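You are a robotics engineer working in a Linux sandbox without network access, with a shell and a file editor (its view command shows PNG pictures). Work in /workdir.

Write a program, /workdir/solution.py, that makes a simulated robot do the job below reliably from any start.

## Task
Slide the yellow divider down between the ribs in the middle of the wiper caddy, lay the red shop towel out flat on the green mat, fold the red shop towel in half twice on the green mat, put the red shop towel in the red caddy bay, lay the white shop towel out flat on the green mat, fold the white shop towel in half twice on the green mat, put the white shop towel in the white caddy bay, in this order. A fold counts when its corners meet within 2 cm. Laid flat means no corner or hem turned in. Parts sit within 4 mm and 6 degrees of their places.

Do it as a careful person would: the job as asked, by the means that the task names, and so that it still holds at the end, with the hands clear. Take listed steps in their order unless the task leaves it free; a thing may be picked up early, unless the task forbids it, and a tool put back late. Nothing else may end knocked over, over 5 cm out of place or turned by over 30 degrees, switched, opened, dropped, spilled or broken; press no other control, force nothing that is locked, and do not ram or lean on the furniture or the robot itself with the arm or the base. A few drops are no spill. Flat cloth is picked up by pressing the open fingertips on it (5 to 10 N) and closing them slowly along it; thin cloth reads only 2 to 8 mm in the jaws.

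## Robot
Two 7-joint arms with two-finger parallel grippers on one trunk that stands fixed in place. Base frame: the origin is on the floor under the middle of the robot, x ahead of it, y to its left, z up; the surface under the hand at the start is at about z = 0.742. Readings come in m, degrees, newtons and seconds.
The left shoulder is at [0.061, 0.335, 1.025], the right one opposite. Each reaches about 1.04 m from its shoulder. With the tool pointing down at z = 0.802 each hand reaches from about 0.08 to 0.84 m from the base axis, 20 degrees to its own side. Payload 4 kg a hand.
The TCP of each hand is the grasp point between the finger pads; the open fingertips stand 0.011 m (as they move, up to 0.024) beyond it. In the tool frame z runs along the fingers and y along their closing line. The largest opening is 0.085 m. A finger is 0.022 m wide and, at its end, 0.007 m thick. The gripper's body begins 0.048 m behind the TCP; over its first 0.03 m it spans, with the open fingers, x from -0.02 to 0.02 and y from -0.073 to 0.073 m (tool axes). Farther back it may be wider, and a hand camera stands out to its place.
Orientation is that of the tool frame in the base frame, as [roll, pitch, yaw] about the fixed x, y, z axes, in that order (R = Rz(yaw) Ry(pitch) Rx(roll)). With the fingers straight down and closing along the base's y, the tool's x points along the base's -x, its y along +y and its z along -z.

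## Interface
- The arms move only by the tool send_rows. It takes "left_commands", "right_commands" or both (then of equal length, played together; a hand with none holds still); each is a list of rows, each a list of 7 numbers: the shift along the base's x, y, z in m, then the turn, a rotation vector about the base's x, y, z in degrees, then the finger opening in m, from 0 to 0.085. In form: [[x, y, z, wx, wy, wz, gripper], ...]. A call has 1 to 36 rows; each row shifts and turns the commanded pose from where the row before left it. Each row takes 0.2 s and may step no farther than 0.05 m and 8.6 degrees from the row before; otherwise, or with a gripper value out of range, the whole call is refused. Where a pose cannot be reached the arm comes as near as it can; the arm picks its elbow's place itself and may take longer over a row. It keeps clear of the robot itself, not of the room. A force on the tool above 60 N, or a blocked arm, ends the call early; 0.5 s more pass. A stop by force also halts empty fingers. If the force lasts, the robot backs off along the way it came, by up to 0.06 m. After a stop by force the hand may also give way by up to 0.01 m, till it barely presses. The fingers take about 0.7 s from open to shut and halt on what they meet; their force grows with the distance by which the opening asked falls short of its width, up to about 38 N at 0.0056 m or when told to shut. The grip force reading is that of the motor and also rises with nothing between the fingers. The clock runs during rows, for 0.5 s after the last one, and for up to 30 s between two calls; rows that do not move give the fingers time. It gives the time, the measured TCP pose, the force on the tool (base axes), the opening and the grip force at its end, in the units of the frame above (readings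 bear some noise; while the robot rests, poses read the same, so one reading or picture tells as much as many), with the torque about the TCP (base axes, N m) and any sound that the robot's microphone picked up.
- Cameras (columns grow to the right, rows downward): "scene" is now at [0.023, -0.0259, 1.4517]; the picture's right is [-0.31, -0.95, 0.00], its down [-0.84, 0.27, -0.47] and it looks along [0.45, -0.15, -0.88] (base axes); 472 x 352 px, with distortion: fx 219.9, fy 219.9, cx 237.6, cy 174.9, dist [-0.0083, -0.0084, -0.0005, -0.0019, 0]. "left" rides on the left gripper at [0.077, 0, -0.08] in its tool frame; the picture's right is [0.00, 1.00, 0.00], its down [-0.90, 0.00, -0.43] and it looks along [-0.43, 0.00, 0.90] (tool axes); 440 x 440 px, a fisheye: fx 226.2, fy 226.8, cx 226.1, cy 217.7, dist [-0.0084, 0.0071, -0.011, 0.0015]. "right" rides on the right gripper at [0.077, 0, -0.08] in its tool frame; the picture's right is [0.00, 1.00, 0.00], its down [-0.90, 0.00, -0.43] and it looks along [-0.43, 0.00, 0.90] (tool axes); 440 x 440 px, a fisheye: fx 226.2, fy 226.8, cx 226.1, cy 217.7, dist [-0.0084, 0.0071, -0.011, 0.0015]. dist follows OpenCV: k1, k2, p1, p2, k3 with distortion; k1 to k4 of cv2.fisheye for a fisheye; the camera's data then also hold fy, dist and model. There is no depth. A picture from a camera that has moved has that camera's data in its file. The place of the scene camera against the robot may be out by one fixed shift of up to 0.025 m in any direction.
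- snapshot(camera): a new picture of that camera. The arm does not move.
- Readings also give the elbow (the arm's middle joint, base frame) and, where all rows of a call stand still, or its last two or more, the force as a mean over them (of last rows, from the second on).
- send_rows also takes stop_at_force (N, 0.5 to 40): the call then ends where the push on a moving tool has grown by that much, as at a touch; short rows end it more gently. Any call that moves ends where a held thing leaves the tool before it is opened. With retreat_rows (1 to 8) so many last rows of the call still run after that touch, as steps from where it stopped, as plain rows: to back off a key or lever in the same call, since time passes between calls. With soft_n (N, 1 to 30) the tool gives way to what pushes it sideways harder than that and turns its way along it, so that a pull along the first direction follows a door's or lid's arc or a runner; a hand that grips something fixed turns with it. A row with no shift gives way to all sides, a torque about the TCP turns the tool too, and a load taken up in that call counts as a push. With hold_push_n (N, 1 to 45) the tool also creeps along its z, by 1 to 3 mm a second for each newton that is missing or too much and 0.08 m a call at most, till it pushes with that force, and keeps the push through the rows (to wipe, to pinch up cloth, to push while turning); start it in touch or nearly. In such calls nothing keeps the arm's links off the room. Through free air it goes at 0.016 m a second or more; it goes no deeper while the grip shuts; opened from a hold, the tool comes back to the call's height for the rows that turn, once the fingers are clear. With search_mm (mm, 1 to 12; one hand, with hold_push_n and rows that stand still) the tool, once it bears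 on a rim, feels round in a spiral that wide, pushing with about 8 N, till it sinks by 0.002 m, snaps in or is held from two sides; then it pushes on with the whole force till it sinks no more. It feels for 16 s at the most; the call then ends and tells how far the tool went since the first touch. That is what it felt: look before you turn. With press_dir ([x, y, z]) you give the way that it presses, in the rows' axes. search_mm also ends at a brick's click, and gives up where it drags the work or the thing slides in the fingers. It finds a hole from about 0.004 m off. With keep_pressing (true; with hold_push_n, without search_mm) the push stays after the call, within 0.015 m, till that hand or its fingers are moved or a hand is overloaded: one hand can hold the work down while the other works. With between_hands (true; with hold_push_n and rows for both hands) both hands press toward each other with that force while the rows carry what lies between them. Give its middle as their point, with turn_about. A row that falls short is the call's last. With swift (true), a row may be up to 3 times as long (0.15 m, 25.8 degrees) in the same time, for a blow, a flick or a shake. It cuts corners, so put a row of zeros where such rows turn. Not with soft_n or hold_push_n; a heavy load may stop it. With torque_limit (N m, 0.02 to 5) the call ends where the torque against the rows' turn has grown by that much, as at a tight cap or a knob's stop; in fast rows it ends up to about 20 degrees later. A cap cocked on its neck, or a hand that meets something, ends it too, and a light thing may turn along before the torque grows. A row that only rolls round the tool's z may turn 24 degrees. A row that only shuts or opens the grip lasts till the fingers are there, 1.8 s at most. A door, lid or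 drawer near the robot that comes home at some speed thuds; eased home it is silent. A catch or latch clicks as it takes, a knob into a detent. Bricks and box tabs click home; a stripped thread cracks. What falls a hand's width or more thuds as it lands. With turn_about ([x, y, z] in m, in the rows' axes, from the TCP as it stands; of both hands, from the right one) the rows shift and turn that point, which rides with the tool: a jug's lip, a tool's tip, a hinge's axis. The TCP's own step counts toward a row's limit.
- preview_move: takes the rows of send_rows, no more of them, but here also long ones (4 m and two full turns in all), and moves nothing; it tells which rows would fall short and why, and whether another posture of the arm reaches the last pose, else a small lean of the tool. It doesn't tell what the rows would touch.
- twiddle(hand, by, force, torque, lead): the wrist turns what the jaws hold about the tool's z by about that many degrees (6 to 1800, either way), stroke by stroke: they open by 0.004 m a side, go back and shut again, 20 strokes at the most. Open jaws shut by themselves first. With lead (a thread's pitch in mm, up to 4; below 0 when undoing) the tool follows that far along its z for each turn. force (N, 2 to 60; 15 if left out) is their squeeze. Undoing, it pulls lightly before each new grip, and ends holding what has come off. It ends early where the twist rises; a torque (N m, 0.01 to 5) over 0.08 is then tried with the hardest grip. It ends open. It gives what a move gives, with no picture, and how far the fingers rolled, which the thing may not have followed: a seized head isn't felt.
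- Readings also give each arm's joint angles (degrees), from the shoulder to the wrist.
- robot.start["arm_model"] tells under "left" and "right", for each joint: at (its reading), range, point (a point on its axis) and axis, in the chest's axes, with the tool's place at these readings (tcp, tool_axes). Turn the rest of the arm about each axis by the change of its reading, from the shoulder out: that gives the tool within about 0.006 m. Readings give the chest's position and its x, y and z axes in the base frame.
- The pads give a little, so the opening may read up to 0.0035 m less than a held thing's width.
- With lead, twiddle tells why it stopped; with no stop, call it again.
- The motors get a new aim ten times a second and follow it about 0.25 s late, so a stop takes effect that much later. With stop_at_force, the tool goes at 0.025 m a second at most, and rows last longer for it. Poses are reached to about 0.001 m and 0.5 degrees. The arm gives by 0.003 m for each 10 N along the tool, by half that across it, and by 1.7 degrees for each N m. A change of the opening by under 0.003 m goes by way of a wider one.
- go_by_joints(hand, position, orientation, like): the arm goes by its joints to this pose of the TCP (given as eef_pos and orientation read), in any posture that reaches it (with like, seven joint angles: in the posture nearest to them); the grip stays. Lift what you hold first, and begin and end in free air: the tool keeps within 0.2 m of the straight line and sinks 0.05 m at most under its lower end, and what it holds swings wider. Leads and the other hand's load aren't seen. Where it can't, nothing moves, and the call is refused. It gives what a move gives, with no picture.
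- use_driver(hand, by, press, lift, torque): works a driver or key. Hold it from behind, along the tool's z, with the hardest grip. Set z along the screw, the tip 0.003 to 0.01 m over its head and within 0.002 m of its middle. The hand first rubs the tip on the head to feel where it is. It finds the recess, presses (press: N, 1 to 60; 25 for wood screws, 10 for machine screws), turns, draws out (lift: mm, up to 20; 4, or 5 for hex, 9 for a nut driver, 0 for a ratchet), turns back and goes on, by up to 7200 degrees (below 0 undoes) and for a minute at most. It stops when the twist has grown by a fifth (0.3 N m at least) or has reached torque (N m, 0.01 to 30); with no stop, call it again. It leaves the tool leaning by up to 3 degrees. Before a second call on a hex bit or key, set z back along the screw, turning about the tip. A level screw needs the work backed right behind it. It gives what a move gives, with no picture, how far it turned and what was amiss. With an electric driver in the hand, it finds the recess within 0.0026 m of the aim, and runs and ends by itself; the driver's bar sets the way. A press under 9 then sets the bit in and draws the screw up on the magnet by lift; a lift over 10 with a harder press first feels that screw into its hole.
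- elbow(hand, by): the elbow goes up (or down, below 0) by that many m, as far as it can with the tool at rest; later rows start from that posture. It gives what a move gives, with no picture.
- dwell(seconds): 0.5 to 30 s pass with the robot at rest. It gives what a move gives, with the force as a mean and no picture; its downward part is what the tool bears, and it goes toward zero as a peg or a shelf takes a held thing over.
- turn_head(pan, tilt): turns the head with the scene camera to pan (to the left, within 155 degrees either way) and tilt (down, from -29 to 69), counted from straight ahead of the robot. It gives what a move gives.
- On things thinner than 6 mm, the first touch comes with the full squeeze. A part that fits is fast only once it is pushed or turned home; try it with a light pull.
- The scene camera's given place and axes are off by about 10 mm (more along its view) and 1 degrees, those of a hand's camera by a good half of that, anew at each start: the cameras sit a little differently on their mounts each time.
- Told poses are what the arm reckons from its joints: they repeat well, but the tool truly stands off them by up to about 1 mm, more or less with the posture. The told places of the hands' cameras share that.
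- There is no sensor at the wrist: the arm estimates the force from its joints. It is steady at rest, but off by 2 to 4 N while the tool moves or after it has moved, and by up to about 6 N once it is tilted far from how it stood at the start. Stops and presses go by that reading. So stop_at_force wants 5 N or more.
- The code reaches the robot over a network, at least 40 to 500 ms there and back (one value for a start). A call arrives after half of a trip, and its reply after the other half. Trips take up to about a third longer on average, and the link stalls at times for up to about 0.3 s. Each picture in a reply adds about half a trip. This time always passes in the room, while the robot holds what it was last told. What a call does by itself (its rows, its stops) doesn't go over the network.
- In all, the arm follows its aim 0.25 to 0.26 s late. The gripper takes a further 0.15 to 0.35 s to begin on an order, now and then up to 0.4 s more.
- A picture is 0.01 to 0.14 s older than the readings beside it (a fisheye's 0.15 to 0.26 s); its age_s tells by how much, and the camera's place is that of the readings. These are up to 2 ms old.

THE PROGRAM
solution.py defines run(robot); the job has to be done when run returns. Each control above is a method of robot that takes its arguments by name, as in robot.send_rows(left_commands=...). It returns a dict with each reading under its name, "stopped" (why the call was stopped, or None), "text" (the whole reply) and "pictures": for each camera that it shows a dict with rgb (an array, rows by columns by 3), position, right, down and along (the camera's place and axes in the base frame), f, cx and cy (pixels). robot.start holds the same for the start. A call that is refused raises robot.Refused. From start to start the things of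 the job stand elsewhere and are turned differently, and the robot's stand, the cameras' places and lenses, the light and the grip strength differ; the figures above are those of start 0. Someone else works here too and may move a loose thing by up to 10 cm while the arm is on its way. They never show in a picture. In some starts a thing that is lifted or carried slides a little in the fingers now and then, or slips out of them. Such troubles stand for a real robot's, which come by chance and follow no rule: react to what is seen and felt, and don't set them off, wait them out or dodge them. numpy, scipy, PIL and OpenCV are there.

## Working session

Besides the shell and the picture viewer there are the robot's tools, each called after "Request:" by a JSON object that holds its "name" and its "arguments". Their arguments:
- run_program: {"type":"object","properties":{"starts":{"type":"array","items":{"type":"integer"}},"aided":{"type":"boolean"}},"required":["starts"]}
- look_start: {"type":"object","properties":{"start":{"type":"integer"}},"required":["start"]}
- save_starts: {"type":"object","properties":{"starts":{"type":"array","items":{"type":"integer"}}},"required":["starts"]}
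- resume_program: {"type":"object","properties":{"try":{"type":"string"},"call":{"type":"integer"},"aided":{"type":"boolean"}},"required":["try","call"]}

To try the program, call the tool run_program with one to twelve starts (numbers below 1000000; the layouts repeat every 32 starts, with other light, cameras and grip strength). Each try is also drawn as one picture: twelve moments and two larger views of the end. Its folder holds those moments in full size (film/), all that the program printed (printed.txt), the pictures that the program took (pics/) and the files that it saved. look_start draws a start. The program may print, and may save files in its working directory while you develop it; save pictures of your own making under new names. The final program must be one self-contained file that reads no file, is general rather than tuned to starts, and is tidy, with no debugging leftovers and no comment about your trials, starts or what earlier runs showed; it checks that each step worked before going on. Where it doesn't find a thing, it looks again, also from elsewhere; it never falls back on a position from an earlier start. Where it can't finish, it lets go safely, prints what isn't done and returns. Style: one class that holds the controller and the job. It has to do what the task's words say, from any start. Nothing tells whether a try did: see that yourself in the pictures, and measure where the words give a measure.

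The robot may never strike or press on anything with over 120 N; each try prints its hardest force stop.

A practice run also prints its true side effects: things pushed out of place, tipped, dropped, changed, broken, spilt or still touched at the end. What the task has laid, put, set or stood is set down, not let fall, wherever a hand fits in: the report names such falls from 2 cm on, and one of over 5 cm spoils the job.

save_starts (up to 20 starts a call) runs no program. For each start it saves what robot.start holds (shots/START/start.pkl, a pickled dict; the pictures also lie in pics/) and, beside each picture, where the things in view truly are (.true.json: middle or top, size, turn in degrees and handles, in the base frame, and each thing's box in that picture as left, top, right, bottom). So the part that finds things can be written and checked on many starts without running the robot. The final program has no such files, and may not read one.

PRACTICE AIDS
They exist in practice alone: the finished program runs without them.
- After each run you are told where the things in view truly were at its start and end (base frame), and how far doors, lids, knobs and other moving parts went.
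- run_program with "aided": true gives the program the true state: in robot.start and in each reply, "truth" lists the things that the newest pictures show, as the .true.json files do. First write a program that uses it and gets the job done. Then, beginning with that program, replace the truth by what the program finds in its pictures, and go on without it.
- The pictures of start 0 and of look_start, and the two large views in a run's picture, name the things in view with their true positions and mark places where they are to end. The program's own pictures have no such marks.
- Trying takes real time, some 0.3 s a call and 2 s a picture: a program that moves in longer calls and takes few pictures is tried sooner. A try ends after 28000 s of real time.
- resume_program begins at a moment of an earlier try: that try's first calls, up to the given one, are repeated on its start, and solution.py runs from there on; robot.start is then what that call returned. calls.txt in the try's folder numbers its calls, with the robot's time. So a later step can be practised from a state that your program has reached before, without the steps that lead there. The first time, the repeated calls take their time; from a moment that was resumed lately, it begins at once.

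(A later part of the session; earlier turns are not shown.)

View /workdir/pics/m2.png

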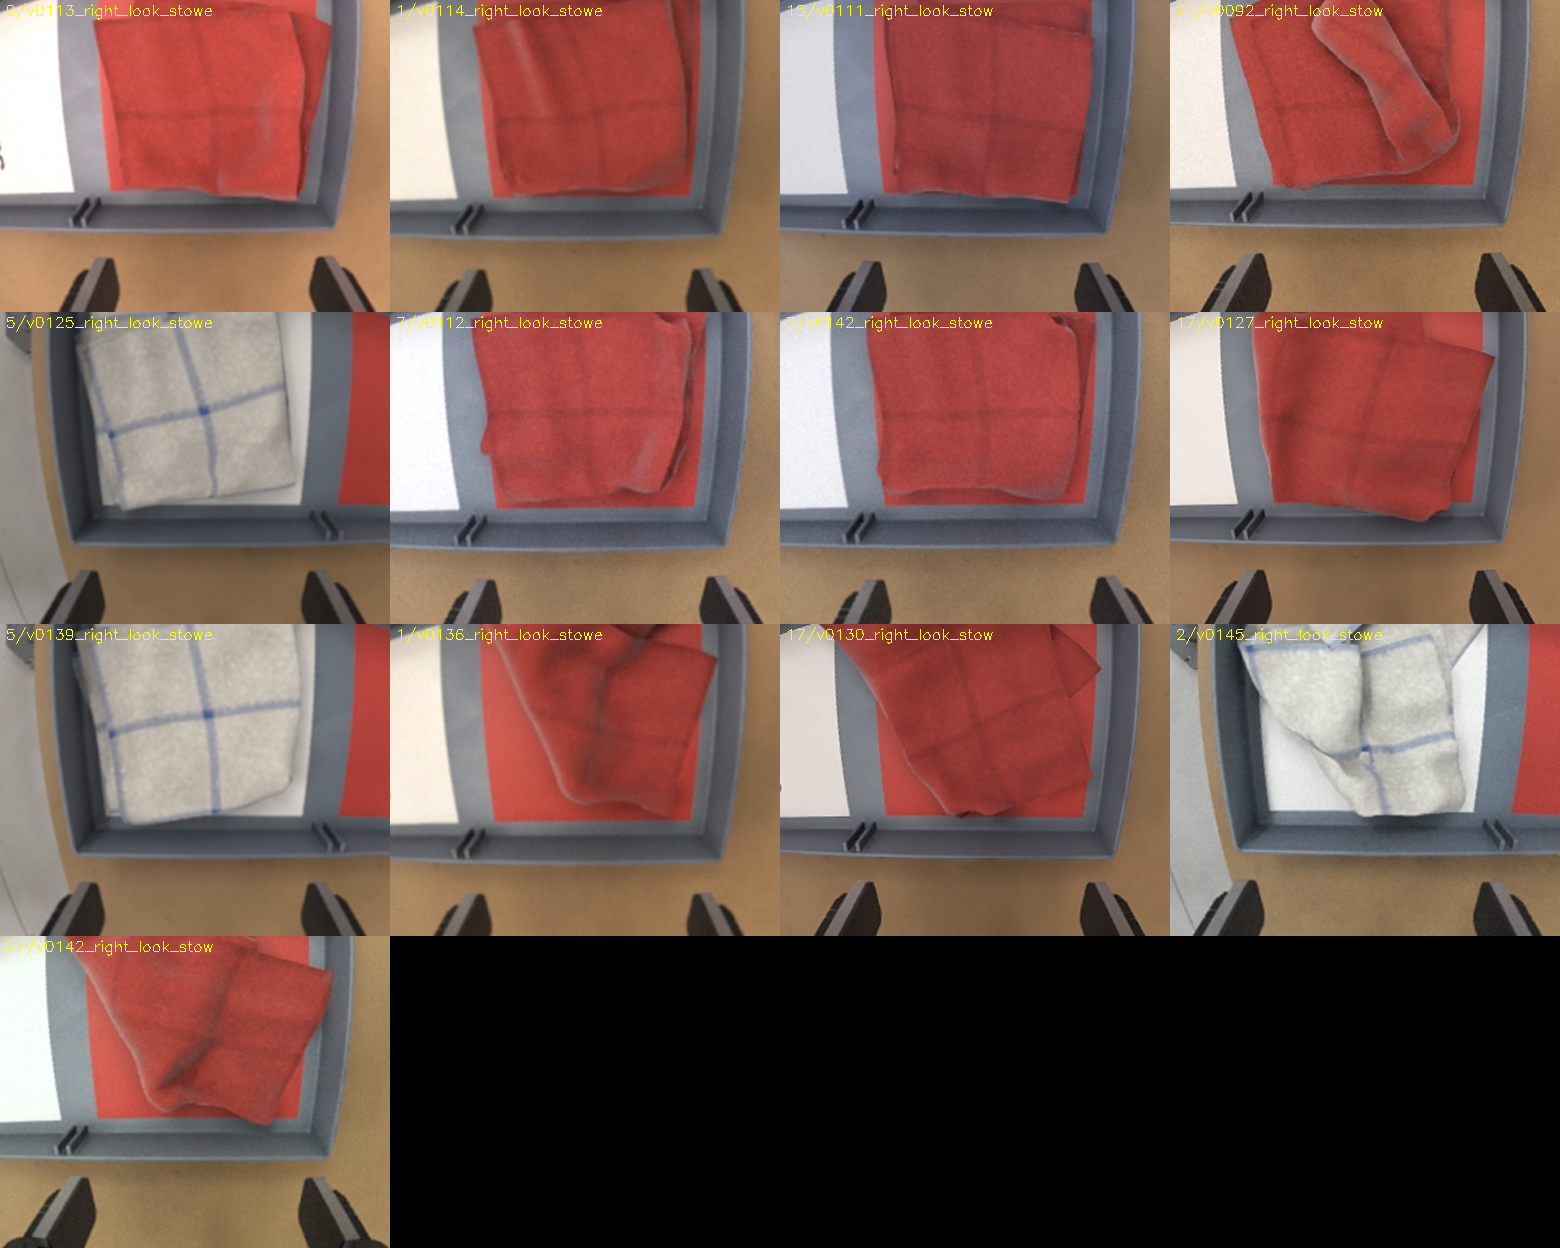

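```bash
cd /workdir && wc -l src/*.py && cat src/00_head.py src/70_fold.py src/80_job.py src/90_run.py
```

```text
   95 src/00_head.py
  184 src/10_motion.py
  153 src/20_camera.py
   90 src/30_mat.py
  116 src/40_divider.py
  245 src/41_divider.py
   87 src/50_towel.py
  319 src/60_spread.py
  147 src/70_fold.py
   56 src/80_job.py
    4 src/90_run.py
 1496 total
"""Fits the divider into the wiper caddy, then spreads, folds and stows both shop towels."""
import itertools

import cv2
import numpy as np
from scipy.ndimage import gaussian_filter1d
from scipy.optimize import least_squares
from scipy.spatial.transform import Rotation

HANDS = ("left", "right")
SIDE = {"left": 1.0, "right": -1.0}
OTHER = {"left": "right", "right": "left"}

# The robot (m). A pose is [x, y, z, yaw, lean x, lean y, opening]: the yaw turns the hand that
# points straight down, and the lean (degrees) tips its wrist toward +x or +y.
SHOULDER = np.array([0.06, 0.33, 1.025])
WRIST_TO_TCP = 0.31
WRIST_RANGE = (0.275, 0.718)
POINTING_DOWN = Rotation.from_euler("xyz", [180, 0, 180], degrees=True)
PARKED_JOINTS = [-30.0, 21.0, 0.0, 87.0, 0.0, 72.0, 120.0]
DOWN = [0.0, 0.0, -1.0]
OPEN = 0.085
FINGERTIP = 0.024
FINGER_WIDTH = 0.022

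# The things (m).
MAT_Z = 0.742
TABLE_Z = MAT_Z - 0.002
TRAVEL_Z = MAT_Z + 0.13
MAT_SIZE = np.array([0.365, 0.4])
TOWEL_SIDE = 0.298
TOUCH_Z = MAT_Z + FINGERTIP + 0.003
PINCH_GAP = 0.045
TAIL = 0.014
LANDING = (30.0, 0.004)
# How each fold's line is held: both hands' lean away from the other and turn against the line,
# how far each draws it out, and how far the hems are dragged when it is laid down.
FIRST_FOLD = {"leans": (0.0, 0.0), "hang": (0.0, 0.0), "turns": (0.0, -180.0), "taut": 0.004, "drag": 0.03}
SECOND_FOLD = {"leans": (27.0, 6.0), "hang": (27.0, 6.0), "turns": (-180.0, -360.0), "taut": 0.002, "drag": 0.05}
STRIPE_SHARE = 0.3
SKEW = 0.009
VEER = 7.0
UNTWIST = 1.8
SQUARING = 0.5
HEM_OVERLAP = 0.0045
SIDE_INSET = 0.014
HEM_INSET = 0.011
CREASE_INSET = 0.018
STRAIGHTEN = 1.5
STOW_TILT = 1.5
STOW_PUSH = 14.0
FOLD_TILT = 30.0
STOW_GAP = 0.04
STOW_BEYOND = 0.007
STOW_ASIDE = 0.012
STOW_DRIFT = 1.1
STOW_LEAN = 25.0
SQUEEZE_STEP = 0.005
DIVIDER_SIZE = np.array([0.194, 0.006, 0.06])
DIVIDER_CORNERS = np.array(list(itertools.product((-0.5, 0.5), repeat=3))) * DIVIDER_SIZE
# How freely a fit shifts (m) and turns (degrees) the divider on its length, thickness and height.
STANDING = np.array([0.03, 0.03, 0.0003, 0.2, 0.2, 10.0])
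LOOSE = np.array([0.03, 0.03, 0.03, 30.0, 15.0, 15.0])
HELD = np.array([0.02, 0.003, 0.0001, 0.1, 0.05, 1.0])
SEATED = np.array([0.003, 0.0005, 0.02, 0.1, 3.0, 0.1])
CADDY_FLOOR_Z = TABLE_Z + 0.004
CADDY_RIM_Z = TABLE_Z + 0.045
SEATED_Z = CADDY_FLOOR_Z + DIVIDER_SIZE[2] / 2
CADDY_SIZE = np.array([0.4, 0.204])
BAY_OFFSET = 0.1
LABEL_SIZE = np.array([0.165, 0.17])

# Colours as log(R/G) and log(B/G), counted from the table top's.
TABLE_TINT = np.array([0.2, -0.28])
TINTS = (("table", (0.0, 0.0)), ("green", (-0.57, 0.04)), ("red", (0.5, 0.22)),
         ("white", (-0.18, 0.26)), ("yellow", (0.03, -0.8)), ("yellow", (-0.17, -0.27)))


class TowelJob:
    """Moves the two arms, reads their cameras and does the job step by step.

    A step that goes wrong raises RuntimeError; the caller makes the hands safe and tries again.
    """

    def __init__(self, robot):
        self.robot = robot
        self.now = robot.start
        self.aim = {hand: self.measured(hand, 0.0, OPEN) for hand in HANDS}
        self.mount_error = {hand: np.zeros(6) for hand in HANDS}
        self.survey = []
        self.mat = None
        self.caddy = None
        self.towel_view = None
        self.bias = 1.0


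    # ------------------------------------------------------------------ folding

    def is_folded(self, outline, times):
        """Whether the outline is that of the towel folded neatly so many times on the mat."""
        if times == 0:
            return self.unevenness(outline) < 1.45
        size = np.sort(self.box_of(outline)[1])
        share = self.area_of(outline) * 2 ** times / TOWEL_SIDE ** 2
        excess = size - TOWEL_SIDE * np.array([0.5, 1 / times])
        return excess.min() > -0.02 and excess.max() < 0.03 and 0.85 < share < 1.15 and self.overhang(outline) < 0.0

    def line_grasps(self, outline, ends, insets, hold, twist=0.0):
        """The pinches at both ends of a fold's line, this far inside the outline and turned against that line."""
        lying, grasps = self.nearest_turn(self.bearing(ends[0] - ends[1]), 135.0), {}
        for hand, end, inset, lean, turn in zip(HANDS, ends, insets, hold["leans"], np.add(hold["turns"], twist)):
            at = end + SIDE[hand] * (self.depth_in(outline, end) - inset) * self.unit(lying)
            grasps[hand] = self.touching(hand, at, [lying + turn], PINCH_GAP, -lean)
        return grasps

    def halve(self, lying, crease, along, way, hold, veer=0.0):
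        """Lifts the towel by the line between both hands, at the bearing `lying`, till its halves hang
        together. Trails them over the mat, to the left of that line (way 1) or to its right (way -1),
        so that it lands at `crease` with the bearing `along`."""
        tips = [self.tip_of(self.aim[hand])[:2] for hand in HANDS]
        start, half = np.mean(tips, axis=0), np.linalg.norm(tips[0] - tips[1]) / 2 + hold["taut"]
        drop = (TOWEL_SIDE - PINCH_GAP) / 2

        def poses(middle, line, height, tilt=0.0, gap=0.0):
            return {hand: self.reach(hand, [*(middle + SIDE[hand] * half * self.unit(line)), TOUCH_Z + height + 0.0002 * abs(lean)],
                                     line + turn, gap, way * tilt * self.unit(line + 90) + SIDE[hand] * lean * self.unit(line))
                    for hand, lean, turn in zip(HANDS, hold["hang"], hold["turns"])}

        def trailing(behind, height, gap=0.0):
            return poses(crease - way * (behind + PINCH_GAP / 2) * self.unit(along + 90 + veer), along, height, FOLD_TILT, gap)

        self.attempt({**poses(start, lying, 0.04), "step": 0.012}, {**poses(start, lying, drop + 0.015), "step": 0.02})
        self.carry({**trailing(hold["drag"] + drop + 0.04, drop + 0.03), "step": 0.025}, {"rows": 3})
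        self.carry({**trailing(hold["drag"] + drop + 0.01, drop), "step": 0.012}, {**trailing(drop, drop - 0.016), "step": 0.012},
                   {**trailing(drop / 2 + 0.025, drop / 2 + 0.003), "step": 0.015}, {**trailing(0.04, 0.025), "step": 0.015},
                   {**trailing(0.015, 0.012), "step": 0.012}, {**trailing(0.0, 0.006), "step": 0.01})
        self.let_go({**trailing(0.0, 0.009, 0.021), "rows": 3, "ramp": True}, {**trailing(-0.028, 0.042, 0.021), "step": 0.01})
        self.move(self.raised(HANDS, 0.07))
        self.fly(left=self.parking("left"))

    def on_stripe(self, edge, inward):
        """Where the towel's printed middle stripe meets its edge near this point, in the last view of it."""
        along = self.unit(self.bearing(inward) + 90)
        offsets, deep = np.meshgrid(np.arange(-0.024, 0.024, 0.0005), np.arange(0.012, 0.045, 0.002))
        places = edge + offsets[..., None] * along + deep[..., None] * inward
        rgb, _ = self.sample(self.towel_view, np.dstack([places, np.full(deep.shape, MAT_Z + 0.002)]))
        shade = np.log(rgb[..., 0] + 3.0).mean(axis=0)
        darkness = (gaussian_filter1d(shade, 8) - gaussian_filter1d(shade, 2)) * (np.abs(offsets[0]) < 0.011)
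        return edge + (offsets[0, np.argmax(darkness)] if darkness.max() > 0.01 else 0.0) * along

    def fold_once(self, colour, outline):
        """Halves the flat towel into a strip that runs from left to right, with its hems toward the robot."""
        outline = self.set_skew(colour, outline, -self.bias * SKEW)
        far_left, near_left, near_right, far_right = self.corners_of(outline)
        across = self.bearing(far_left + far_right - near_left - near_right) + 90
        ends = [(1 - STRIPE_SHARE) * end + STRIPE_SHARE * self.on_stripe(end, -SIDE[hand] * self.unit(across))
                for hand, end in zip(HANDS, ((far_left + near_left) / 2, (far_right + near_right) / 2))]
        self.pinch(colour, outline, self.line_grasps(outline, ends, (SIDE_INSET, SIDE_INSET), FIRST_FOLD))
        middle = self.on_mat(np.clip(0.52 - self.mat[0], -0.08, 0.08), np.clip(-0.04 - self.mat[1], -0.02, 0.02))
        crease = middle + TOWEL_SIDE / 4 * self.unit(self.mat[2])
        self.halve(self.bearing(ends[0] - ends[1]), crease, self.mat[2] + 90, -1, FIRST_FOLD, -self.bias * VEER)
        return self.locate_towel(colour, middle, 0.3)

    def middle_line(self, outline):
        """The middles of a strip's near and far edge, also where it lies askew, and the bearing across it."""
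        middle, size, turn = self.box_of(outline, 180.0)
        axes = np.array([self.unit(turn), self.unit(turn + 90)])
        deep, sideways = axes @ (outline - middle).T
        edges = [(np.abs(deep) < 0.06) & (side * sideways > 0.1) for side in (1, -1)]
        line = np.mean([np.polyfit(deep[edge], sideways[edge], 1) for edge in edges], axis=0)
        crease = (deep < -0.05) & (np.abs(sideways) < 0.13)
        across = turn - np.degrees(np.polyfit(sideways[crease], deep[crease], 1)[0])
        return [middle + np.array([end, np.polyval(line, end)]) @ axes for end in (size[0] / 2, -size[0] / 2)], across

    def hem_overlap(self, pose):
        """How far inside the hem the left hand's camera sees the edges of its fingertips stand."""
        depths, aside = np.meshgrid(np.arange(0.03, -0.012, -0.0005), np.arange(-0.03, 0.031, 0.002))
        places = (self.tip_of(pose)[:2] - (depths[..., None] + 0.45 * FINGER_WIDTH) * self.unit(pose[3])
                  + aside[..., None] * self.unit(pose[3] + 90))
        rgb, _ = self.sample(self.shoot("left"), np.dstack([places, np.full(depths.shape, MAT_Z + 0.002)]))
        redness = self.tint(rgb)[..., 0]
        cloth = redness > (np.median(redness[:, :12]) + np.percentile(redness, 85)) / 2
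        return np.median(depths[0, np.argmax(cloth, axis=1)])

    def pinch_strip(self, colour, outline, ends, twist):
        """Pinches a strip at both ends of a line across it. A pinch is sure only of the layer that it touches,
        so the left hand leans and sets the edges of its fingertips on the rim of the lower one."""
        grasps = self.line_grasps(outline, ends, (HEM_INSET, CREASE_INSET), SECOND_FOLD, twist)
        self.hover(colour, outline, grasps)
        self.set_down(grasps)
        self.move({**grasps, "rows": 1})
        missing = np.clip(HEM_OVERLAP - self.hem_overlap(grasps["left"]), -0.008, 0.008)
        grasps["left"] = self.altered(grasps["left"], by=missing * self.unit(grasps["left"][3]))
        self.take_up(outline, grasps)

    def fold_again(self, colour, outline):
        """Halves the strip into a square whose new crease faces the caddy."""
        ends, across = self.middle_line(outline)
        lying = self.nearest_turn(self.bearing(ends[0] - ends[1]), 180.0)
        slant = self.nearest_turn(across, lying, 180.0) - lying
        ends[1] = ends[0] - np.linalg.norm(ends[0] - ends[1]) * self.unit(lying + SQUARING * slant)
        self.pinch_strip(colour, outline, ends, (UNTWIST - SQUARING) * slant)
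        crease = self.on_mat(np.clip(0.525 - self.mat[0], -0.08, 0.08), np.clip(-0.165 - self.mat[1], -0.152, 0.023))
        self.halve(lying + STRAIGHTEN * slant, crease, self.mat[2] + 180, 1, SECOND_FOLD)
        return self.locate_towel(colour, crease + TOWEL_SIDE / 4 * self.unit(self.mat[2] + 90), 0.22)

    # ------------------------------------------------------------------ stowing

    def bay(self, colour):
        return self.caddy[:2] + BAY_OFFSET * (1 if colour == "red" else -1) * self.unit(self.caddy[2])

    def shift_square(self, colour, outline, goal, heading):
        """Lifts the folded towel by its first crease and trails it down toward `heading` so that it lands on `goal`."""
        middle, size, way = self.box_of(outline, self.mat[2])
        out = self.unit(way)
        edge = middle + size[0] / 2 * out + STOW_ASIDE * self.unit(way + 90)
        edge += self.depth_in(outline, edge) * out
        grasp = self.touching("right", edge - (STOW_GAP / 2 - STOW_BEYOND) * out, [way - 90], STOW_GAP, tilt=STOW_TILT * out)
        self.pinch(colour, outline, {"right": grasp}, STOW_PUSH, -STOW_DRIFT * (STOW_GAP / 2 - 0.003) * out)
        start = self.tip_of(self.aim["right"])[:2]
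        ahead, aside = (start - middle) @ out, (start - middle) @ self.unit(way + 90)
        drop = ahead + 0.08

        def pose(at, turn, height, lean=0.0, gap=0.0):
            return {"right": self.reach("right", [*at, TOUCH_Z + height], turn - 90, gap, lean * self.unit(turn))}

        def trailing(behind, *rest):
            return pose(goal + (ahead - behind) * self.unit(heading) + aside * self.unit(heading + 90), heading, *rest)

        self.carry({**pose(start - 0.005 * out, way, 0.04), "step": 0.012},
                   {**pose(start - 0.04 * out, way, 0.11), "step": 0.02},
                   {**pose(start - 0.06 * out, way, drop + 0.035), "step": 0.02})
        self.carry({**trailing(0.19, drop + 0.035, STOW_LEAN), "step": 0.02}, {"rows": 2})
        self.carry({**trailing(0.14, drop, STOW_LEAN), "step": 0.012}, {**trailing(0.07, 0.08, STOW_LEAN), "step": 0.012},
                   {**trailing(0.005, 0.04, STOW_LEAN), "step": 0.012}, {**trailing(-0.016, 0.012, 10.0), "step": 0.008},
                   {**trailing(-0.012, 0.006, 8.0), "step": 0.008})
        self.let_go({**trailing(-0.014, 0.006, 8.0, 0.022), "rows": 5, "ramp": True},
                    {**trailing(-0.026, 0.06, 8.0, 0.022), "step": 0.01})

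    def stow(self, colour, outline):
        self.shift_square(colour, outline, self.bay(colour), self.nearest_turn(self.caddy[2], -90.0, 90))
        self.look("right", self.looking_at("right", self.bay(colour), 0.22))

    # ------------------------------------------------------------------ the job

    def get_bearings(self):
        self.find_mat()
        for hand in HANDS:
            self.unwind(hand)
        for hand in HANDS:
            self.calibrate(hand)

    def put_away(self, colour):
        """Spreads, folds and stows a towel. A failed step is repeated if it left the towel as it
        was; otherwise the towel is spread again."""
        steps = (self.spread, self.fold_once, self.fold_again, self.stow)
        outline, done = self.locate_towel(colour), 0
        for _ in range(20):
            try:
                if done == 3:
                    self.locate_caddy()
                result = steps[done](colour, outline)
                if done == 3:
                    return
                outline, done = result, done + 1
            except RuntimeError as trouble:
                print(f"Taking up the {colour} towel again: {trouble}")
                self.give_up_cloth()
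                outline = self.locate_towel(colour, outline.mean(axis=0))
            if done and not self.is_folded(outline, done - 1):
                done = 0
        raise RuntimeError(f"the {colour} towel did not come out neatly folded")

    def withdraw(self):
        """Lets go of what the hands hold and takes them clear of the work."""
        if self.mat is not None:
            self.give_up_cloth()
        try:
            self.fly(**{hand: self.parking(hand) for hand in HANDS})
        except RuntimeError as trouble:
            print(f"The hands could not be parked: {trouble}")

    def work(self):
        parts = [("finding the mat", self.get_bearings), ("fitting the divider", self.insert_divider),
                 ("spreading, folding and stowing the red towel", lambda: self.put_away("red")),
                 ("spreading, folding and stowing the white towel", lambda: self.put_away("white"))]
        failures = 0
        while parts and failures < 6:
            name, part = parts[0]
            try:
                part()
                parts, failures = parts[1:], 0
            except (RuntimeError, self.robot.Refused) as trouble:
                print(f"Trouble with {name}: {trouble}")
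                failures += 1
                self.withdraw()
        self.withdraw()
        print("Not done: " + "; ".join(name for name, _ in parts) if parts else "The job is done.")


def run(robot):
    TowelJob(robot).work()
```

```bash
cd /workdir && cat src/50_towel.py src/60_spread.py
```

```text
    # ------------------------------------------------------------------ seeing the towels

    def towel_in(self, view, colour):
        """The outline of the towel that lies on the table or the mat, or None."""
        cell = 0.002
        rgb, seen, places = self.top_view(view, self.on_mat(0.1, 0.15), 0.55, MAT_Z + 0.002, cell)
        bare = (self.mask_of(rgb, "table") | self.mask_of(rgb, "green")) & seen
        room = np.zeros(seen.shape, np.uint8)
        for patch in self.patches(cv2.erode(bare.astype(np.uint8), np.ones((3, 3))))[:1]:
            cv2.fillConvexPoly(room, cv2.convexHull(cv2.findNonZero(patch.astype(np.uint8))), 1)
        room = seen & (room > 0)
        if self.caddy is not None:
            away = self.unit(self.nearest_turn(self.caddy[2] + 90, self.bearing(self.caddy[:2] - self.mat[:2]), 180))
            room &= self.outside_box(places - 0.15 * away, self.caddy, CADDY_SIZE + 0.3) > 0.006
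        cloth = (self.mask_of(rgb, colour) & room).astype(np.uint8)
        cloth = cv2.morphologyEx(cloth, cv2.MORPH_CLOSE, np.ones((3, 3)))
        cloth &= cv2.dilate(cv2.erode(cloth, np.ones((5, 5))), np.ones((9, 9)))
        for patch in self.patches(cloth, 0.008 / cell ** 2):
            rim = (cv2.dilate(patch.astype(np.uint8), np.ones((9, 9))) > 0) & ~patch
            if bare[rim].mean() > 0.5 and cloth[patch].mean() > 0.75 and patch.sum() * cell ** 2 < 0.11:
                return self.outline_of(view, patch, places)
        return None

    def outline_of(self, view, patch, places):
        """The border of a patch of the top view, each point moved onto the edge in the picture."""
        contour = cv2.findContours(patch.astype(np.uint8), cv2.RETR_EXTERNAL, cv2.CHAIN_APPROX_NONE)[0][0]
        points = places[contour[:, 0, 1], contour[:, 0, 0]]
        along = np.roll(points, -3, axis=0) - np.roll(points, 3, axis=0)
        across = along[:, ::-1] * [1.0, -1.0] / (np.linalg.norm(along, axis=1, keepdims=True) + 1e-9)
        offsets = np.linspace(-0.007, 0.007, 29)
        probes = points[:, None] + offsets[:, None] * across[:, None]
        rgb, _ = self.sample(view, np.dstack([probes, np.full(probes.shape[:2], MAT_Z + 0.002)]))
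        near, far = rgb[:, :3].mean(axis=1), rgb[:, -3:].mean(axis=1)
        share = np.einsum("ijk,ik->ij", rgb - near[:, None], far - near) / (np.sum((far - near) ** 2, axis=1) + 1e-6)[:, None]
        shifts = [np.interp(0.5, np.maximum.accumulate(row), offsets) for row in share]
        return gaussian_filter1d(points + np.clip(shifts, -0.004, 0.004)[:, None] * across, 0.7, axis=0, mode="wrap")

    def locate_towel(self, colour, place=None, height=0.38):
        """The towel's outline, seen from above."""
        def finder(view):
            return self.towel_in(view, colour)

        if place is None:
            place = self.search(finder, colour + " towel", self.survey[::-1]).mean(axis=0)
        self.towel_view, outline = self.look_down_on(place, height, finder, colour + " towel")
        return outline

    @staticmethod
    def area_of(outline):
        return cv2.contourArea(np.float32(outline * 1000)) * 1e-6

    @staticmethod
    def depth_in(outline, point):
        """How far a point lies inside an outline."""
        return cv2.pointPolygonTest(np.float32(outline * 1000), (1000 * float(point[0]), 1000 * float(point[1])), True) / 1000

    def corners_of(self, outline):
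        """The largest quadrilateral in the outline's hull: far left, near left, near right, far right."""
        hull = outline[cv2.convexHull(np.float32(outline * 1000), returnPoints=False)[:, 0]]
        spans = hull[None] - hull[:, None]
        areas = spans[:, :, None, 0] * spans[:, None, :, 1] - spans[:, :, None, 1] * spans[:, None, :, 0]
        first, third = np.unravel_index(np.argmax(np.ptp(areas, axis=2)), areas.shape[:2])
        corners = hull[[first, np.argmin(areas[first, third]), third, np.argmax(areas[first, third])]]
        return max((np.roll(corners, -k, axis=0) for k in range(4)),
                   key=lambda c: (c[0] + c[1] - c[2] - c[3])[1] + (c[0] + c[3] - c[1] - c[2])[0])

    @staticmethod
    def sides_of(corners):
        return np.linalg.norm(corners - np.roll(corners, -1, axis=0), axis=1)

    def overhang(self, outline):
        """How far an outline stands out over the mat's edge."""
        return self.outside_box(outline, self.mat, MAT_SIZE).max()

    def tip_angles(self, outline):
        """The angle of the outline at each of its four corners; one that is turned in is blunt."""
        ahead, behind = np.roll(outline, 7, axis=0) - outline, np.roll(outline, -7, axis=0) - outline
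        cosines = np.sum(ahead * behind, axis=1) / np.linalg.norm(ahead, axis=1) / np.linalg.norm(behind, axis=1)
        return np.degrees(np.arccos([cosines[np.linalg.norm(outline - corner, axis=1) < 0.008].max()
                                     for corner in self.corners_of(outline)]))

    def unevenness(self, outline):
        """How far the outline is from the whole square on the mat; up to 1 the towel lies flat."""
        return max((TOWEL_SIDE - self.sides_of(self.corners_of(outline)).min()) / 0.017,
                   (TOWEL_SIDE - np.sqrt(self.area_of(outline))) / 0.011,
                   (self.tip_angles(outline).max() - 90) / 28, 0.7 + self.overhang(outline) / 0.01)

    # ------------------------------------------------------------------ pinching cloth

    def bite(self, outline, corner, outward, inward, tail):
        """Where the jaws' middle goes at a corner, with up to `tail` of cloth beyond the outer
        finger. The jaws close along `outward`, and `inward` leads from the corner along that hem."""
        offsets = np.arange(0.05, -0.15, -0.002)
        for aside in np.arange(0.009, 0.06, 0.003):
            on = np.array([self.depth_in(outline, corner + aside * inward + k * outward) > 0 for k in offsets])
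            hem = int(np.argmax(on))
            spare = 0.002 * np.argmin(np.r_[on[hem:], False]) - PINCH_GAP - 0.006
            if spare >= 0.005:
                return corner + (aside + 0.004) * inward + (offsets[hem] - min(tail, spare) - PINCH_GAP / 2) * outward
        return corner + 0.025 * (inward - outward)

    @staticmethod
    def fingertip(gap):
        """How far the fingertips stand beyond the TCP at this opening."""
        return FINGERTIP - 0.013 * (gap / OPEN) ** 2.5

    def tip_of(self, pose):
        return pose[:3] + self.rotation(pose).apply([0.0, 0.0, self.fingertip(pose[6])])

    def touching(self, hand, at, yaws, gap=PINCH_GAP, liked=0.0, tilt=(0.0, 0.0)):
        """The pose that sets both fingertips down at `at`. To reach it the hand may lean, but only
        about the jaws' closing line, since both fingers have to bear on the cloth."""
        poses = []
        for lean, yaw in itertools.product(sorted(range(-30, 46, 3), key=lambda lean: abs(lean - liked)), yaws):
            pose = np.r_[at, MAT_Z + 0.003, yaw, lean * self.unit(yaw) + tilt, gap]
            pose[:3] -= self.rotation(pose).apply([0.0, 0.0, self.fingertip(gap)])
            edge = np.clip(lean / 10, -1, 1) * FINGER_WIDTH / 2 * np.cos(np.radians(lean))
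            pose[:3] += np.r_[-0.6 * edge * self.unit(yaw), FINGER_WIDTH / 2 * abs(np.sin(np.radians(lean)))]
            poses.append(pose)
        return min(poses, key=lambda pose: max(self.overreach(hand, pose), 0.003))

    def still_there(self, hand, colour, outline):
        """Whether the hand's camera sees the towel where its outline was."""
        rgb, seen, places = self.top_view(self.shoot(hand), self.aim[hand], 0.09, MAT_Z + 0.006, 0.004)
        depth = np.apply_along_axis(lambda point: self.depth_in(outline, point), 2, places)
        bare = (self.mask_of(rgb, "table") | self.mask_of(rgb, "green"))[seen & (depth > 0.008)]
        cloth = self.mask_of(rgb, colour)[seen & (depth < -0.015) & (depth > -0.03)]
        return bare.sum() <= 0.1 * bare.size and cloth.sum() <= 0.35 * cloth.size

    def pinch(self, colour, outline, grasps, push=8.0, drift=(0.0, 0.0)):
        self.hover(colour, outline, grasps)
        self.take_up(outline, grasps, push, drift)

    def take_up(self, outline, grasps, push=8.0, drift=(0.0, 0.0)):
        """Presses the open fingertips of one or both hands on the cloth and draws them together.
        A hand that stays empty tries once more, farther in and harder."""
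        self.set_down(grasps)
        self.squeeze(grasps, push, drift)
        again = {hand: self.altered(pose, by=0.006 * self.unit(self.bearing(outline.mean(axis=0) - pose[:2])))
                 for hand, pose in grasps.items() if self.gap(hand) < 0.001}
        if again:
            self.let_go({**self.raised(again, 0.02), "step": 0.02},
                        {**{hand: self.altered(pose, by=[0.0, 0.0, 0.02]) for hand, pose in again.items()}, "rows": 3})
            self.set_down(again)
            self.squeeze(again, push + 4, drift)
        if min(map(self.gap, grasps)) < 0.001:
            raise RuntimeError("a pinch caught nothing")

    def hover(self, colour, outline, poses):
        """Brings the hands over these poses, and looks whether the towel has been moved meanwhile."""
        self.fly(settle=1, **{hand: self.backed_off(poses[hand], 0.06) if hand in poses else self.parking(hand) for hand in HANDS})
        if not self.still_there(next(iter(poses)), colour, outline):
            raise RuntimeError(f"the {colour} towel was not where it had been seen")

    def set_down(self, poses):
        self.move({**{hand: self.altered(pose, by=[0.0, 0.0, 0.012]) for hand, pose in poses.items()}, "step": 0.02},
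                  {**poses, "step": 0.006})

    def squeeze(self, grasps, push, drift=(0.0, 0.0)):
        """Shuts the jaws slowly while they press on the cloth, then eases off and grips firmly."""
        width = max(self.aim[hand][6] for hand in grasps)
        for settle in (4, 1, 1):
            gap = max(map(self.gap, grasps))
            legs = [{**self.raised(grasps, 0.0, gap), "rows": settle}]
            for left in np.linspace(gap, 0.0, max(int(gap / SQUEEZE_STEP), 1) + 1)[1:]:
                shift = np.r_[np.multiply(drift, (gap - left) / width), self.fingertip(left) - self.fingertip(gap)]
                legs.append({hand: self.altered(self.aim[hand], by=shift, gap=left) for hand in grasps})
            if self.attempt(*legs, hold_push_n=push, press_dir=DOWN) or max(map(self.gap, grasps)) < 0.012:
                break
        self.take_hold(grasps)

    def take_hold(self, hands):
        """Eases the shut fingers off the mat and makes them grip firmly."""
        eased = {hand: self.altered(self.aim[hand], z=self.measured(hand)[2] + 0.001, gap=0.0) for hand in hands}
        self.let_go({**eased, "rows": 2})
        for _ in range(2):
            weak = [hand for hand in hands if self.now[hand + "_grasp_force"] < 13]
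            if weak:
                self.attempt({hand: self.altered(eased[hand], gap=self.gap(hand) + 0.0032) for hand in weak},
                             {hand: eased[hand] for hand in weak})
        for hand in hands:
            self.aim[hand][6] = 0.0

    def holds_cloth(self, hand):
        return self.aim[hand][6] == 0.0 and self.gap(hand) > 0.0008

    def raised(self, hands, height, gap=None):
        return {hand: self.altered(self.aim[hand], by=[0.0, 0.0, height], gap=gap) for hand in hands}

    def carry(self, *legs):
        """Moves with cloth in the jaws, and checks that it is still there."""
        hands = [hand for hand in HANDS if any(hand in leg for leg in legs)]
        if not self.attempt(*legs) or min(map(self.gap, hands)) < 0.0008:
            raise RuntimeError(self.now["stopped"] or "the cloth could not be carried there")

    def let_go(self, *legs, **options):
        """Plays legs in which the jaws give up the cloth, also past a stop for that very reason."""
        for leg in legs:
            if not self.attempt(leg, **options) and "left the tool" in (self.now["stopped"] or ""):
                self.attempt(leg, **options)

    # ------------------------------------------------------------------ spreading with one hand

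    def towel_place(self):
        """Where on the mat a flat towel is best in reach of both hands."""
        return self.on_mat(np.clip((0.533 - self.mat[0]) / 3, -0.007, 0.007), np.clip(-self.mat[1] / 5, 0.0, 0.028))

    def tip_grasp(self, hand, outline, tip, outward, inward):
        outward = self.unit(self.bearing(outward))
        across = self.unit(self.nearest_turn(self.bearing(outward) + 90, self.bearing(inward), 180))
        yaws = [self.nearest_turn(self.bearing(outward) + 90, turn * SIDE[hand], 180) for turn in (80, 160)]
        return self.touching(hand, self.bite(outline, tip, outward, across, 0.006), yaws)

    def drag(self, colour, outline):
        """Draws the towel onto the mat by its leading corner, which pulls the hems there straight."""
        middle = outline.mean(axis=0)
        hand = "left" if middle[1] > self.mat[1] - 0.03 else "right"
        lead = -SIDE[hand] * self.unit(self.mat[2] + 90)
        way = 1 if (middle - self.mat[:2]) @ self.unit(self.mat[2]) < 0.08 else -1
        ahead = way * self.unit(self.mat[2])
        corner = max(self.corners_of(outline), key=lambda point: point @ (ahead + lead))
        outward = self.unit(self.bearing(corner - middle)) + 0.7 * lead
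        self.pinch(colour, outline, {hand: self.tip_grasp(hand, outline, corner, outward, -ahead)})
        self.carry({**self.raised([hand], 0.05), "step": 0.025})
        end = self.towel_place() + (0.09 - 0.015 * way) * ahead + 0.115 * lead
        entry = end - 0.235 * lead + np.clip((self.aim[hand][:2] - end) @ ahead, -0.2, 0.0) * ahead
        self.trail(hand, entry, 0.09, end)

    def shake_out(self, colour, outline, shunned):
        """Lifts the bunched towel by a tip till it hangs free, and trails it over the mat."""
        middle, choices = outline.mean(axis=0), []
        for hand, tip in itertools.product(HANDS, self.corners_of(outline)):
            grasp = self.tip_grasp(hand, outline, tip, tip - middle, self.mat[:2] - tip)
            score = np.linalg.norm(tip - middle) + (tip - middle) @ [-0.1, 0.1] + 0.02 * SIDE[hand]
            score -= 20 * self.overreach(hand, grasp) + max(self.overhang(tip[None]), 0.0)
            score -= 0.1 * sum(np.linalg.norm(tip - place) < 0.03 for place in shunned)
            choices.append((score, hand, grasp, tip))
        _, hand, grasp, tip = max(choices, key=lambda choice: choice[0])
        shunned.append(tip)
        self.pinch(colour, outline, {hand: grasp})
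        self.carry({**self.raised([hand], 0.15), "step": 0.03})
        self.hang_and_trail(hand)

    def hang_and_trail(self, hand):
        start, end = (0.26, -0.16) if hand == "left" else (-0.18, 0.21)
        left = self.unit(self.mat[2] + 90)
        self.trail(hand, self.towel_place() + start * left, 0.39, self.towel_place() + end * left)

    def trail(self, hand, entry, height, end):
        """Takes what the hand holds from over `entry` down to `end`, and lets it go there."""
        path = [[*entry, TOUCH_Z + height], [*(0.77 * end + 0.23 * entry), TOUCH_Z + 0.05], [*end, TOUCH_Z + 0.006]]
        self.attempt(*({hand: self.reach(hand, point, self.aim[hand][3], 0.0), "step": 0.035} for point in path))
        if self.aim[hand][2] > TOUCH_Z + 0.03:
            self.attempt({hand: self.reach(hand, path[-1], self.aim[hand][3], 0.0), "step": 0.035})
        self.let_go({**self.raised([hand], 0.0, PINCH_GAP), "rows": 3})

    # ------------------------------------------------------------------ spreading with both hands

    @staticmethod
    def splay(spacing):
        """How far both hands lean apart at this spacing, so that their cameras stay clear."""
        return np.clip((0.235 - spacing) / 0.0034, 0.0, 24.0)

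    def pair_places(self, ahead, spacing):
        middle = self.towel_place() + ahead * self.unit(self.mat[2])
        return {hand: middle + SIDE[hand] * spacing / 2 * self.unit(self.mat[2] + 90) for hand in HANDS}

    def pair_at(self, ahead, height, spacing, tilt=0.0):
        """Both hands side by side, `ahead` of the middle of the towel's place and this high over it."""
        yaws = {hand: self.mat[2] + 90 * SIDE[hand] for hand in HANDS}
        return {hand: self.reach(hand, [*at, TOUCH_Z + height], yaws[hand], 0.0,
                                 self.splay(spacing) * self.unit(yaws[hand]) + tilt * self.unit(self.mat[2]))
                for hand, at in self.pair_places(ahead, spacing).items()}

    def spacing_of(self, poses):
        """The distance between the fingertips of both hands in these poses."""
        return np.linalg.norm((self.tip_of(poses["left"]) - self.tip_of(poses["right"]))[:2])

    def hem_grasps(self, outline, ends, way):
        """The pinches at the left and right ends of a far hem (way 1) or a near one (way -1)."""
        along = self.bearing(ends[0] - ends[1])
        places = [self.bite(outline, end, way * self.unit(along - 90), -SIDE[hand] * self.unit(along), TAIL)
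                  for hand, end in zip(HANDS, ends)]
        splay = self.splay(np.linalg.norm(places[0] - places[1]))
        return {hand: self.touching(hand, at, [along - 90 + 90 * SIDE[hand]], liked=splay)
                for hand, at in zip(HANDS, places)}

    def choose_hem(self, outline, liked, shunned):
        """The way, the grasps and the middle of the edge that both hands can best take, or None."""
        choices = []
        for pair in itertools.combinations(self.corners_of(outline), 2):
            ends = np.array(sorted(pair, key=lambda point: -point[1]))
            along, length = self.bearing(ends[0] - ends[1]), np.linalg.norm(ends[0] - ends[1])
            if abs(along - 90) > 55 or length < 0.19 or self.overhang(ends) > 0.06:
                continue
            beyond = (outline - ends[0]) @ self.unit(along - 90)
            way = 1 if beyond.max() < -beyond.min() else -1
            grasps = self.hem_grasps(outline, ends, way)
            tried = sum(np.linalg.norm(ends.mean(axis=0) - place) < 0.03 for place in shunned)
            if tried < 2 and self.spacing_of(grasps) > 0.16 and max(self.overreach(hand, grasps[hand]) for hand in HANDS) < 0.004:
                cost = abs(along - 90) / 45 + (way != liked) + abs(length - TOWEL_SIDE) / 0.05 + 0.5 * tried
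                choices.append((cost + (way * beyond).max() / 0.05, way, grasps, ends.mean(axis=0)))
        return min(choices, key=lambda choice: choice[0])[1:] if choices else None

    def hang_and_lay(self, colour, outline, way, grasps):
        """Lifts the towel by two corners till it hangs free, draws it taut and lays it down."""
        spacing = self.spacing_of(grasps) - 0.012
        widest = TOWEL_SIDE - 0.023 if self.area_of(outline) > 0.8 * TOWEL_SIDE ** 2 else 0.36
        self.pinch(colour, outline, grasps)
        self.carry({**self.raised(HANDS, 0.03), "step": 0.015},
                   self.pair_at(0.0, 0.2, spacing), self.pair_at(-0.19 * way, 0.29, spacing), {"rows": 2})
        if spacing < widest:
            self.attempt({**self.pair_at(-0.19 * way, 0.29, widest), "step": 0.003}, stop_at_force=7)
        spacing = self.spacing_of(self.aim) - 0.005
        tilt, retreat = LANDING
        self.carry({**self.pair_at(-0.19 * way, 0.26, spacing), "step": 0.02},
                   {**self.pair_at(0.02 * way, 0.055, spacing, -tilt * way), "step": 0.03},
                   {**self.pair_at((0.087 - TAIL + retreat) * way, TAIL + 0.004, spacing, -tilt * way), "step": 0.015},
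                   {"rows": 1}, {**self.pair_at((0.087 - TAIL) * way, 0.003, spacing, -tilt * way), "step": 0.008})
        self.stroke_out(way, spacing)

    def stroke_out(self, way, spacing):
        """Presses the pinched hem on the mat and draws its pleat flat between the parting fingers."""
        def pressing(ahead, gap, wider=0.0):
            return {hand: self.touching(hand, at, [self.mat[2] + 90 * SIDE[hand]], gap, self.splay(spacing))
                    for hand, at in self.pair_places((ahead - TAIL) * way, spacing + wider).items()}

        self.carry(pressing(0.087, 0.0))
        self.attempt({**pressing(0.087, 0.0), "rows": 4}, {**pressing(0.125, 0.04, 0.003), "rows": 7, "ramp": True},
                     {**pressing(0.142, 0.068, 0.005), "rows": 6, "ramp": True}, {"rows": 2}, hold_push_n=7)
        self.let_go({**self.raised(HANDS, 0.03, 0.068), "step": 0.015})

    def pull_apart(self, ends, length):
        """Presses a fingertip on each end of a diagonal and draws it out to this length."""
        along = self.unit(self.bearing(ends[0] - ends[1]))
        stroke = (length - np.linalg.norm(ends[0] - ends[1])) / 2

        def tips(out, height=0.0):
            return {hand: self.reach(hand, [*(end + SIDE[hand] * (out - 0.033) * along), TOUCH_Z + height], 90 * SIDE[hand], 0.0)
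                    for hand, end in zip(HANDS, ends)}

        self.fly(**tips(0.0, 0.025))
        self.move({**tips(0.0), "step": 0.01})
        self.attempt({**tips(0.0), "rows": 4}, {**tips(stroke + 0.003), "step": 0.003}, {"rows": 1},
                     hold_push_n=8, press_dir=DOWN)
        self.move({**tips(stroke, -0.002)}, {**tips(stroke, 0.03), "step": 0.01})

    def skew_of(self, outline):
        """How much longer the diagonal from the far left corner is than the other one."""
        corners = self.corners_of(outline)
        return np.linalg.norm(corners[0] - corners[2]) - np.linalg.norm(corners[1] - corners[3])

    def set_skew(self, colour, outline, skew):
        """Draws out one diagonal of the flat towel till it has this skew, and gives the new outline."""
        missing = skew - self.skew_of(outline)
        if abs(missing) < 0.005:
            return outline
        self.pull_apart(self.corners_of(outline)[[0, 2] if missing > 0 else [1, 3]], 0.424 + np.sign(missing) * skew / 2)
        outline = self.locate_towel(colour, outline.mean(axis=0))
        if not self.is_folded(outline, 0):
            raise RuntimeError(f"the {colour} towel no longer lay flat")
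        return outline

    def give_up_cloth(self):
        """Lays down on the mat whatever cloth the hands hold, and opens them."""
        holding = [hand for hand in HANDS if self.holds_cloth(hand)]
        raised = [hand for hand in holding if self.aim[hand][2] > TOUCH_Z + 0.05]
        if len(raised) == 1:
            hand, other = raised[0], OTHER[raised[0]]
            self.attempt({other: self.altered(self.aim[other], z=max(self.aim[other][2], TRAVEL_Z), gap=OPEN)})
            self.attempt({other: self.parking(other)})
            self.hang_and_trail(hand)
        elif raised:
            shift = self.towel_place() - (self.aim["left"][:2] + self.aim["right"][:2]) / 2
            self.attempt({**{hand: self.altered(self.aim[hand], by=shift, z=TOUCH_Z + 0.02) for hand in HANDS}, "step": 0.03})
        self.let_go({**{hand: self.altered(self.aim[hand], gap=max(self.aim[hand][6], PINCH_GAP))
                        for hand in HANDS}, "rows": 3})

    def spread(self, colour, outline):
        """Lays the towel out flat on the mat and gives its outline."""
        shunned, best, idle, way = [], 0.0, 0, 1
        for turn in range(24):
            if self.unevenness(outline) < min(1.0 + 0.05 * max(turn - 3, 0), 1.15):
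                return outline
            openness = self.area_of(outline) / TOWEL_SIDE ** 2
            idle = 0 if openness > min(best + 0.03, 0.75) else idle + 1
            best = max(best, openness)
            hem = self.choose_hem(outline, way, shunned) if idle < 4 else None
            try:
                if hem is not None:
                    shunned.append(hem[2])
                    self.hang_and_lay(colour, outline, *hem[:2])
                elif self.overhang(outline.mean(axis=0)[None]) > 0.0:
                    self.drag(colour, outline)
                else:
                    best = 0.0
                    self.shake_out(colour, outline, shunned)
                place, way, shunned = self.towel_place(), 1 if hem is None else -hem[0], []
            except RuntimeError as trouble:
                print(f"Spreading the {colour} towel again: {trouble}")
                self.give_up_cloth()
                place = outline.mean(axis=0)
            outline = self.locate_towel(colour, place)
            self.bias = np.sign(self.skew_of(outline))
        raise RuntimeError(f"the {colour} towel could not be laid flat")
```

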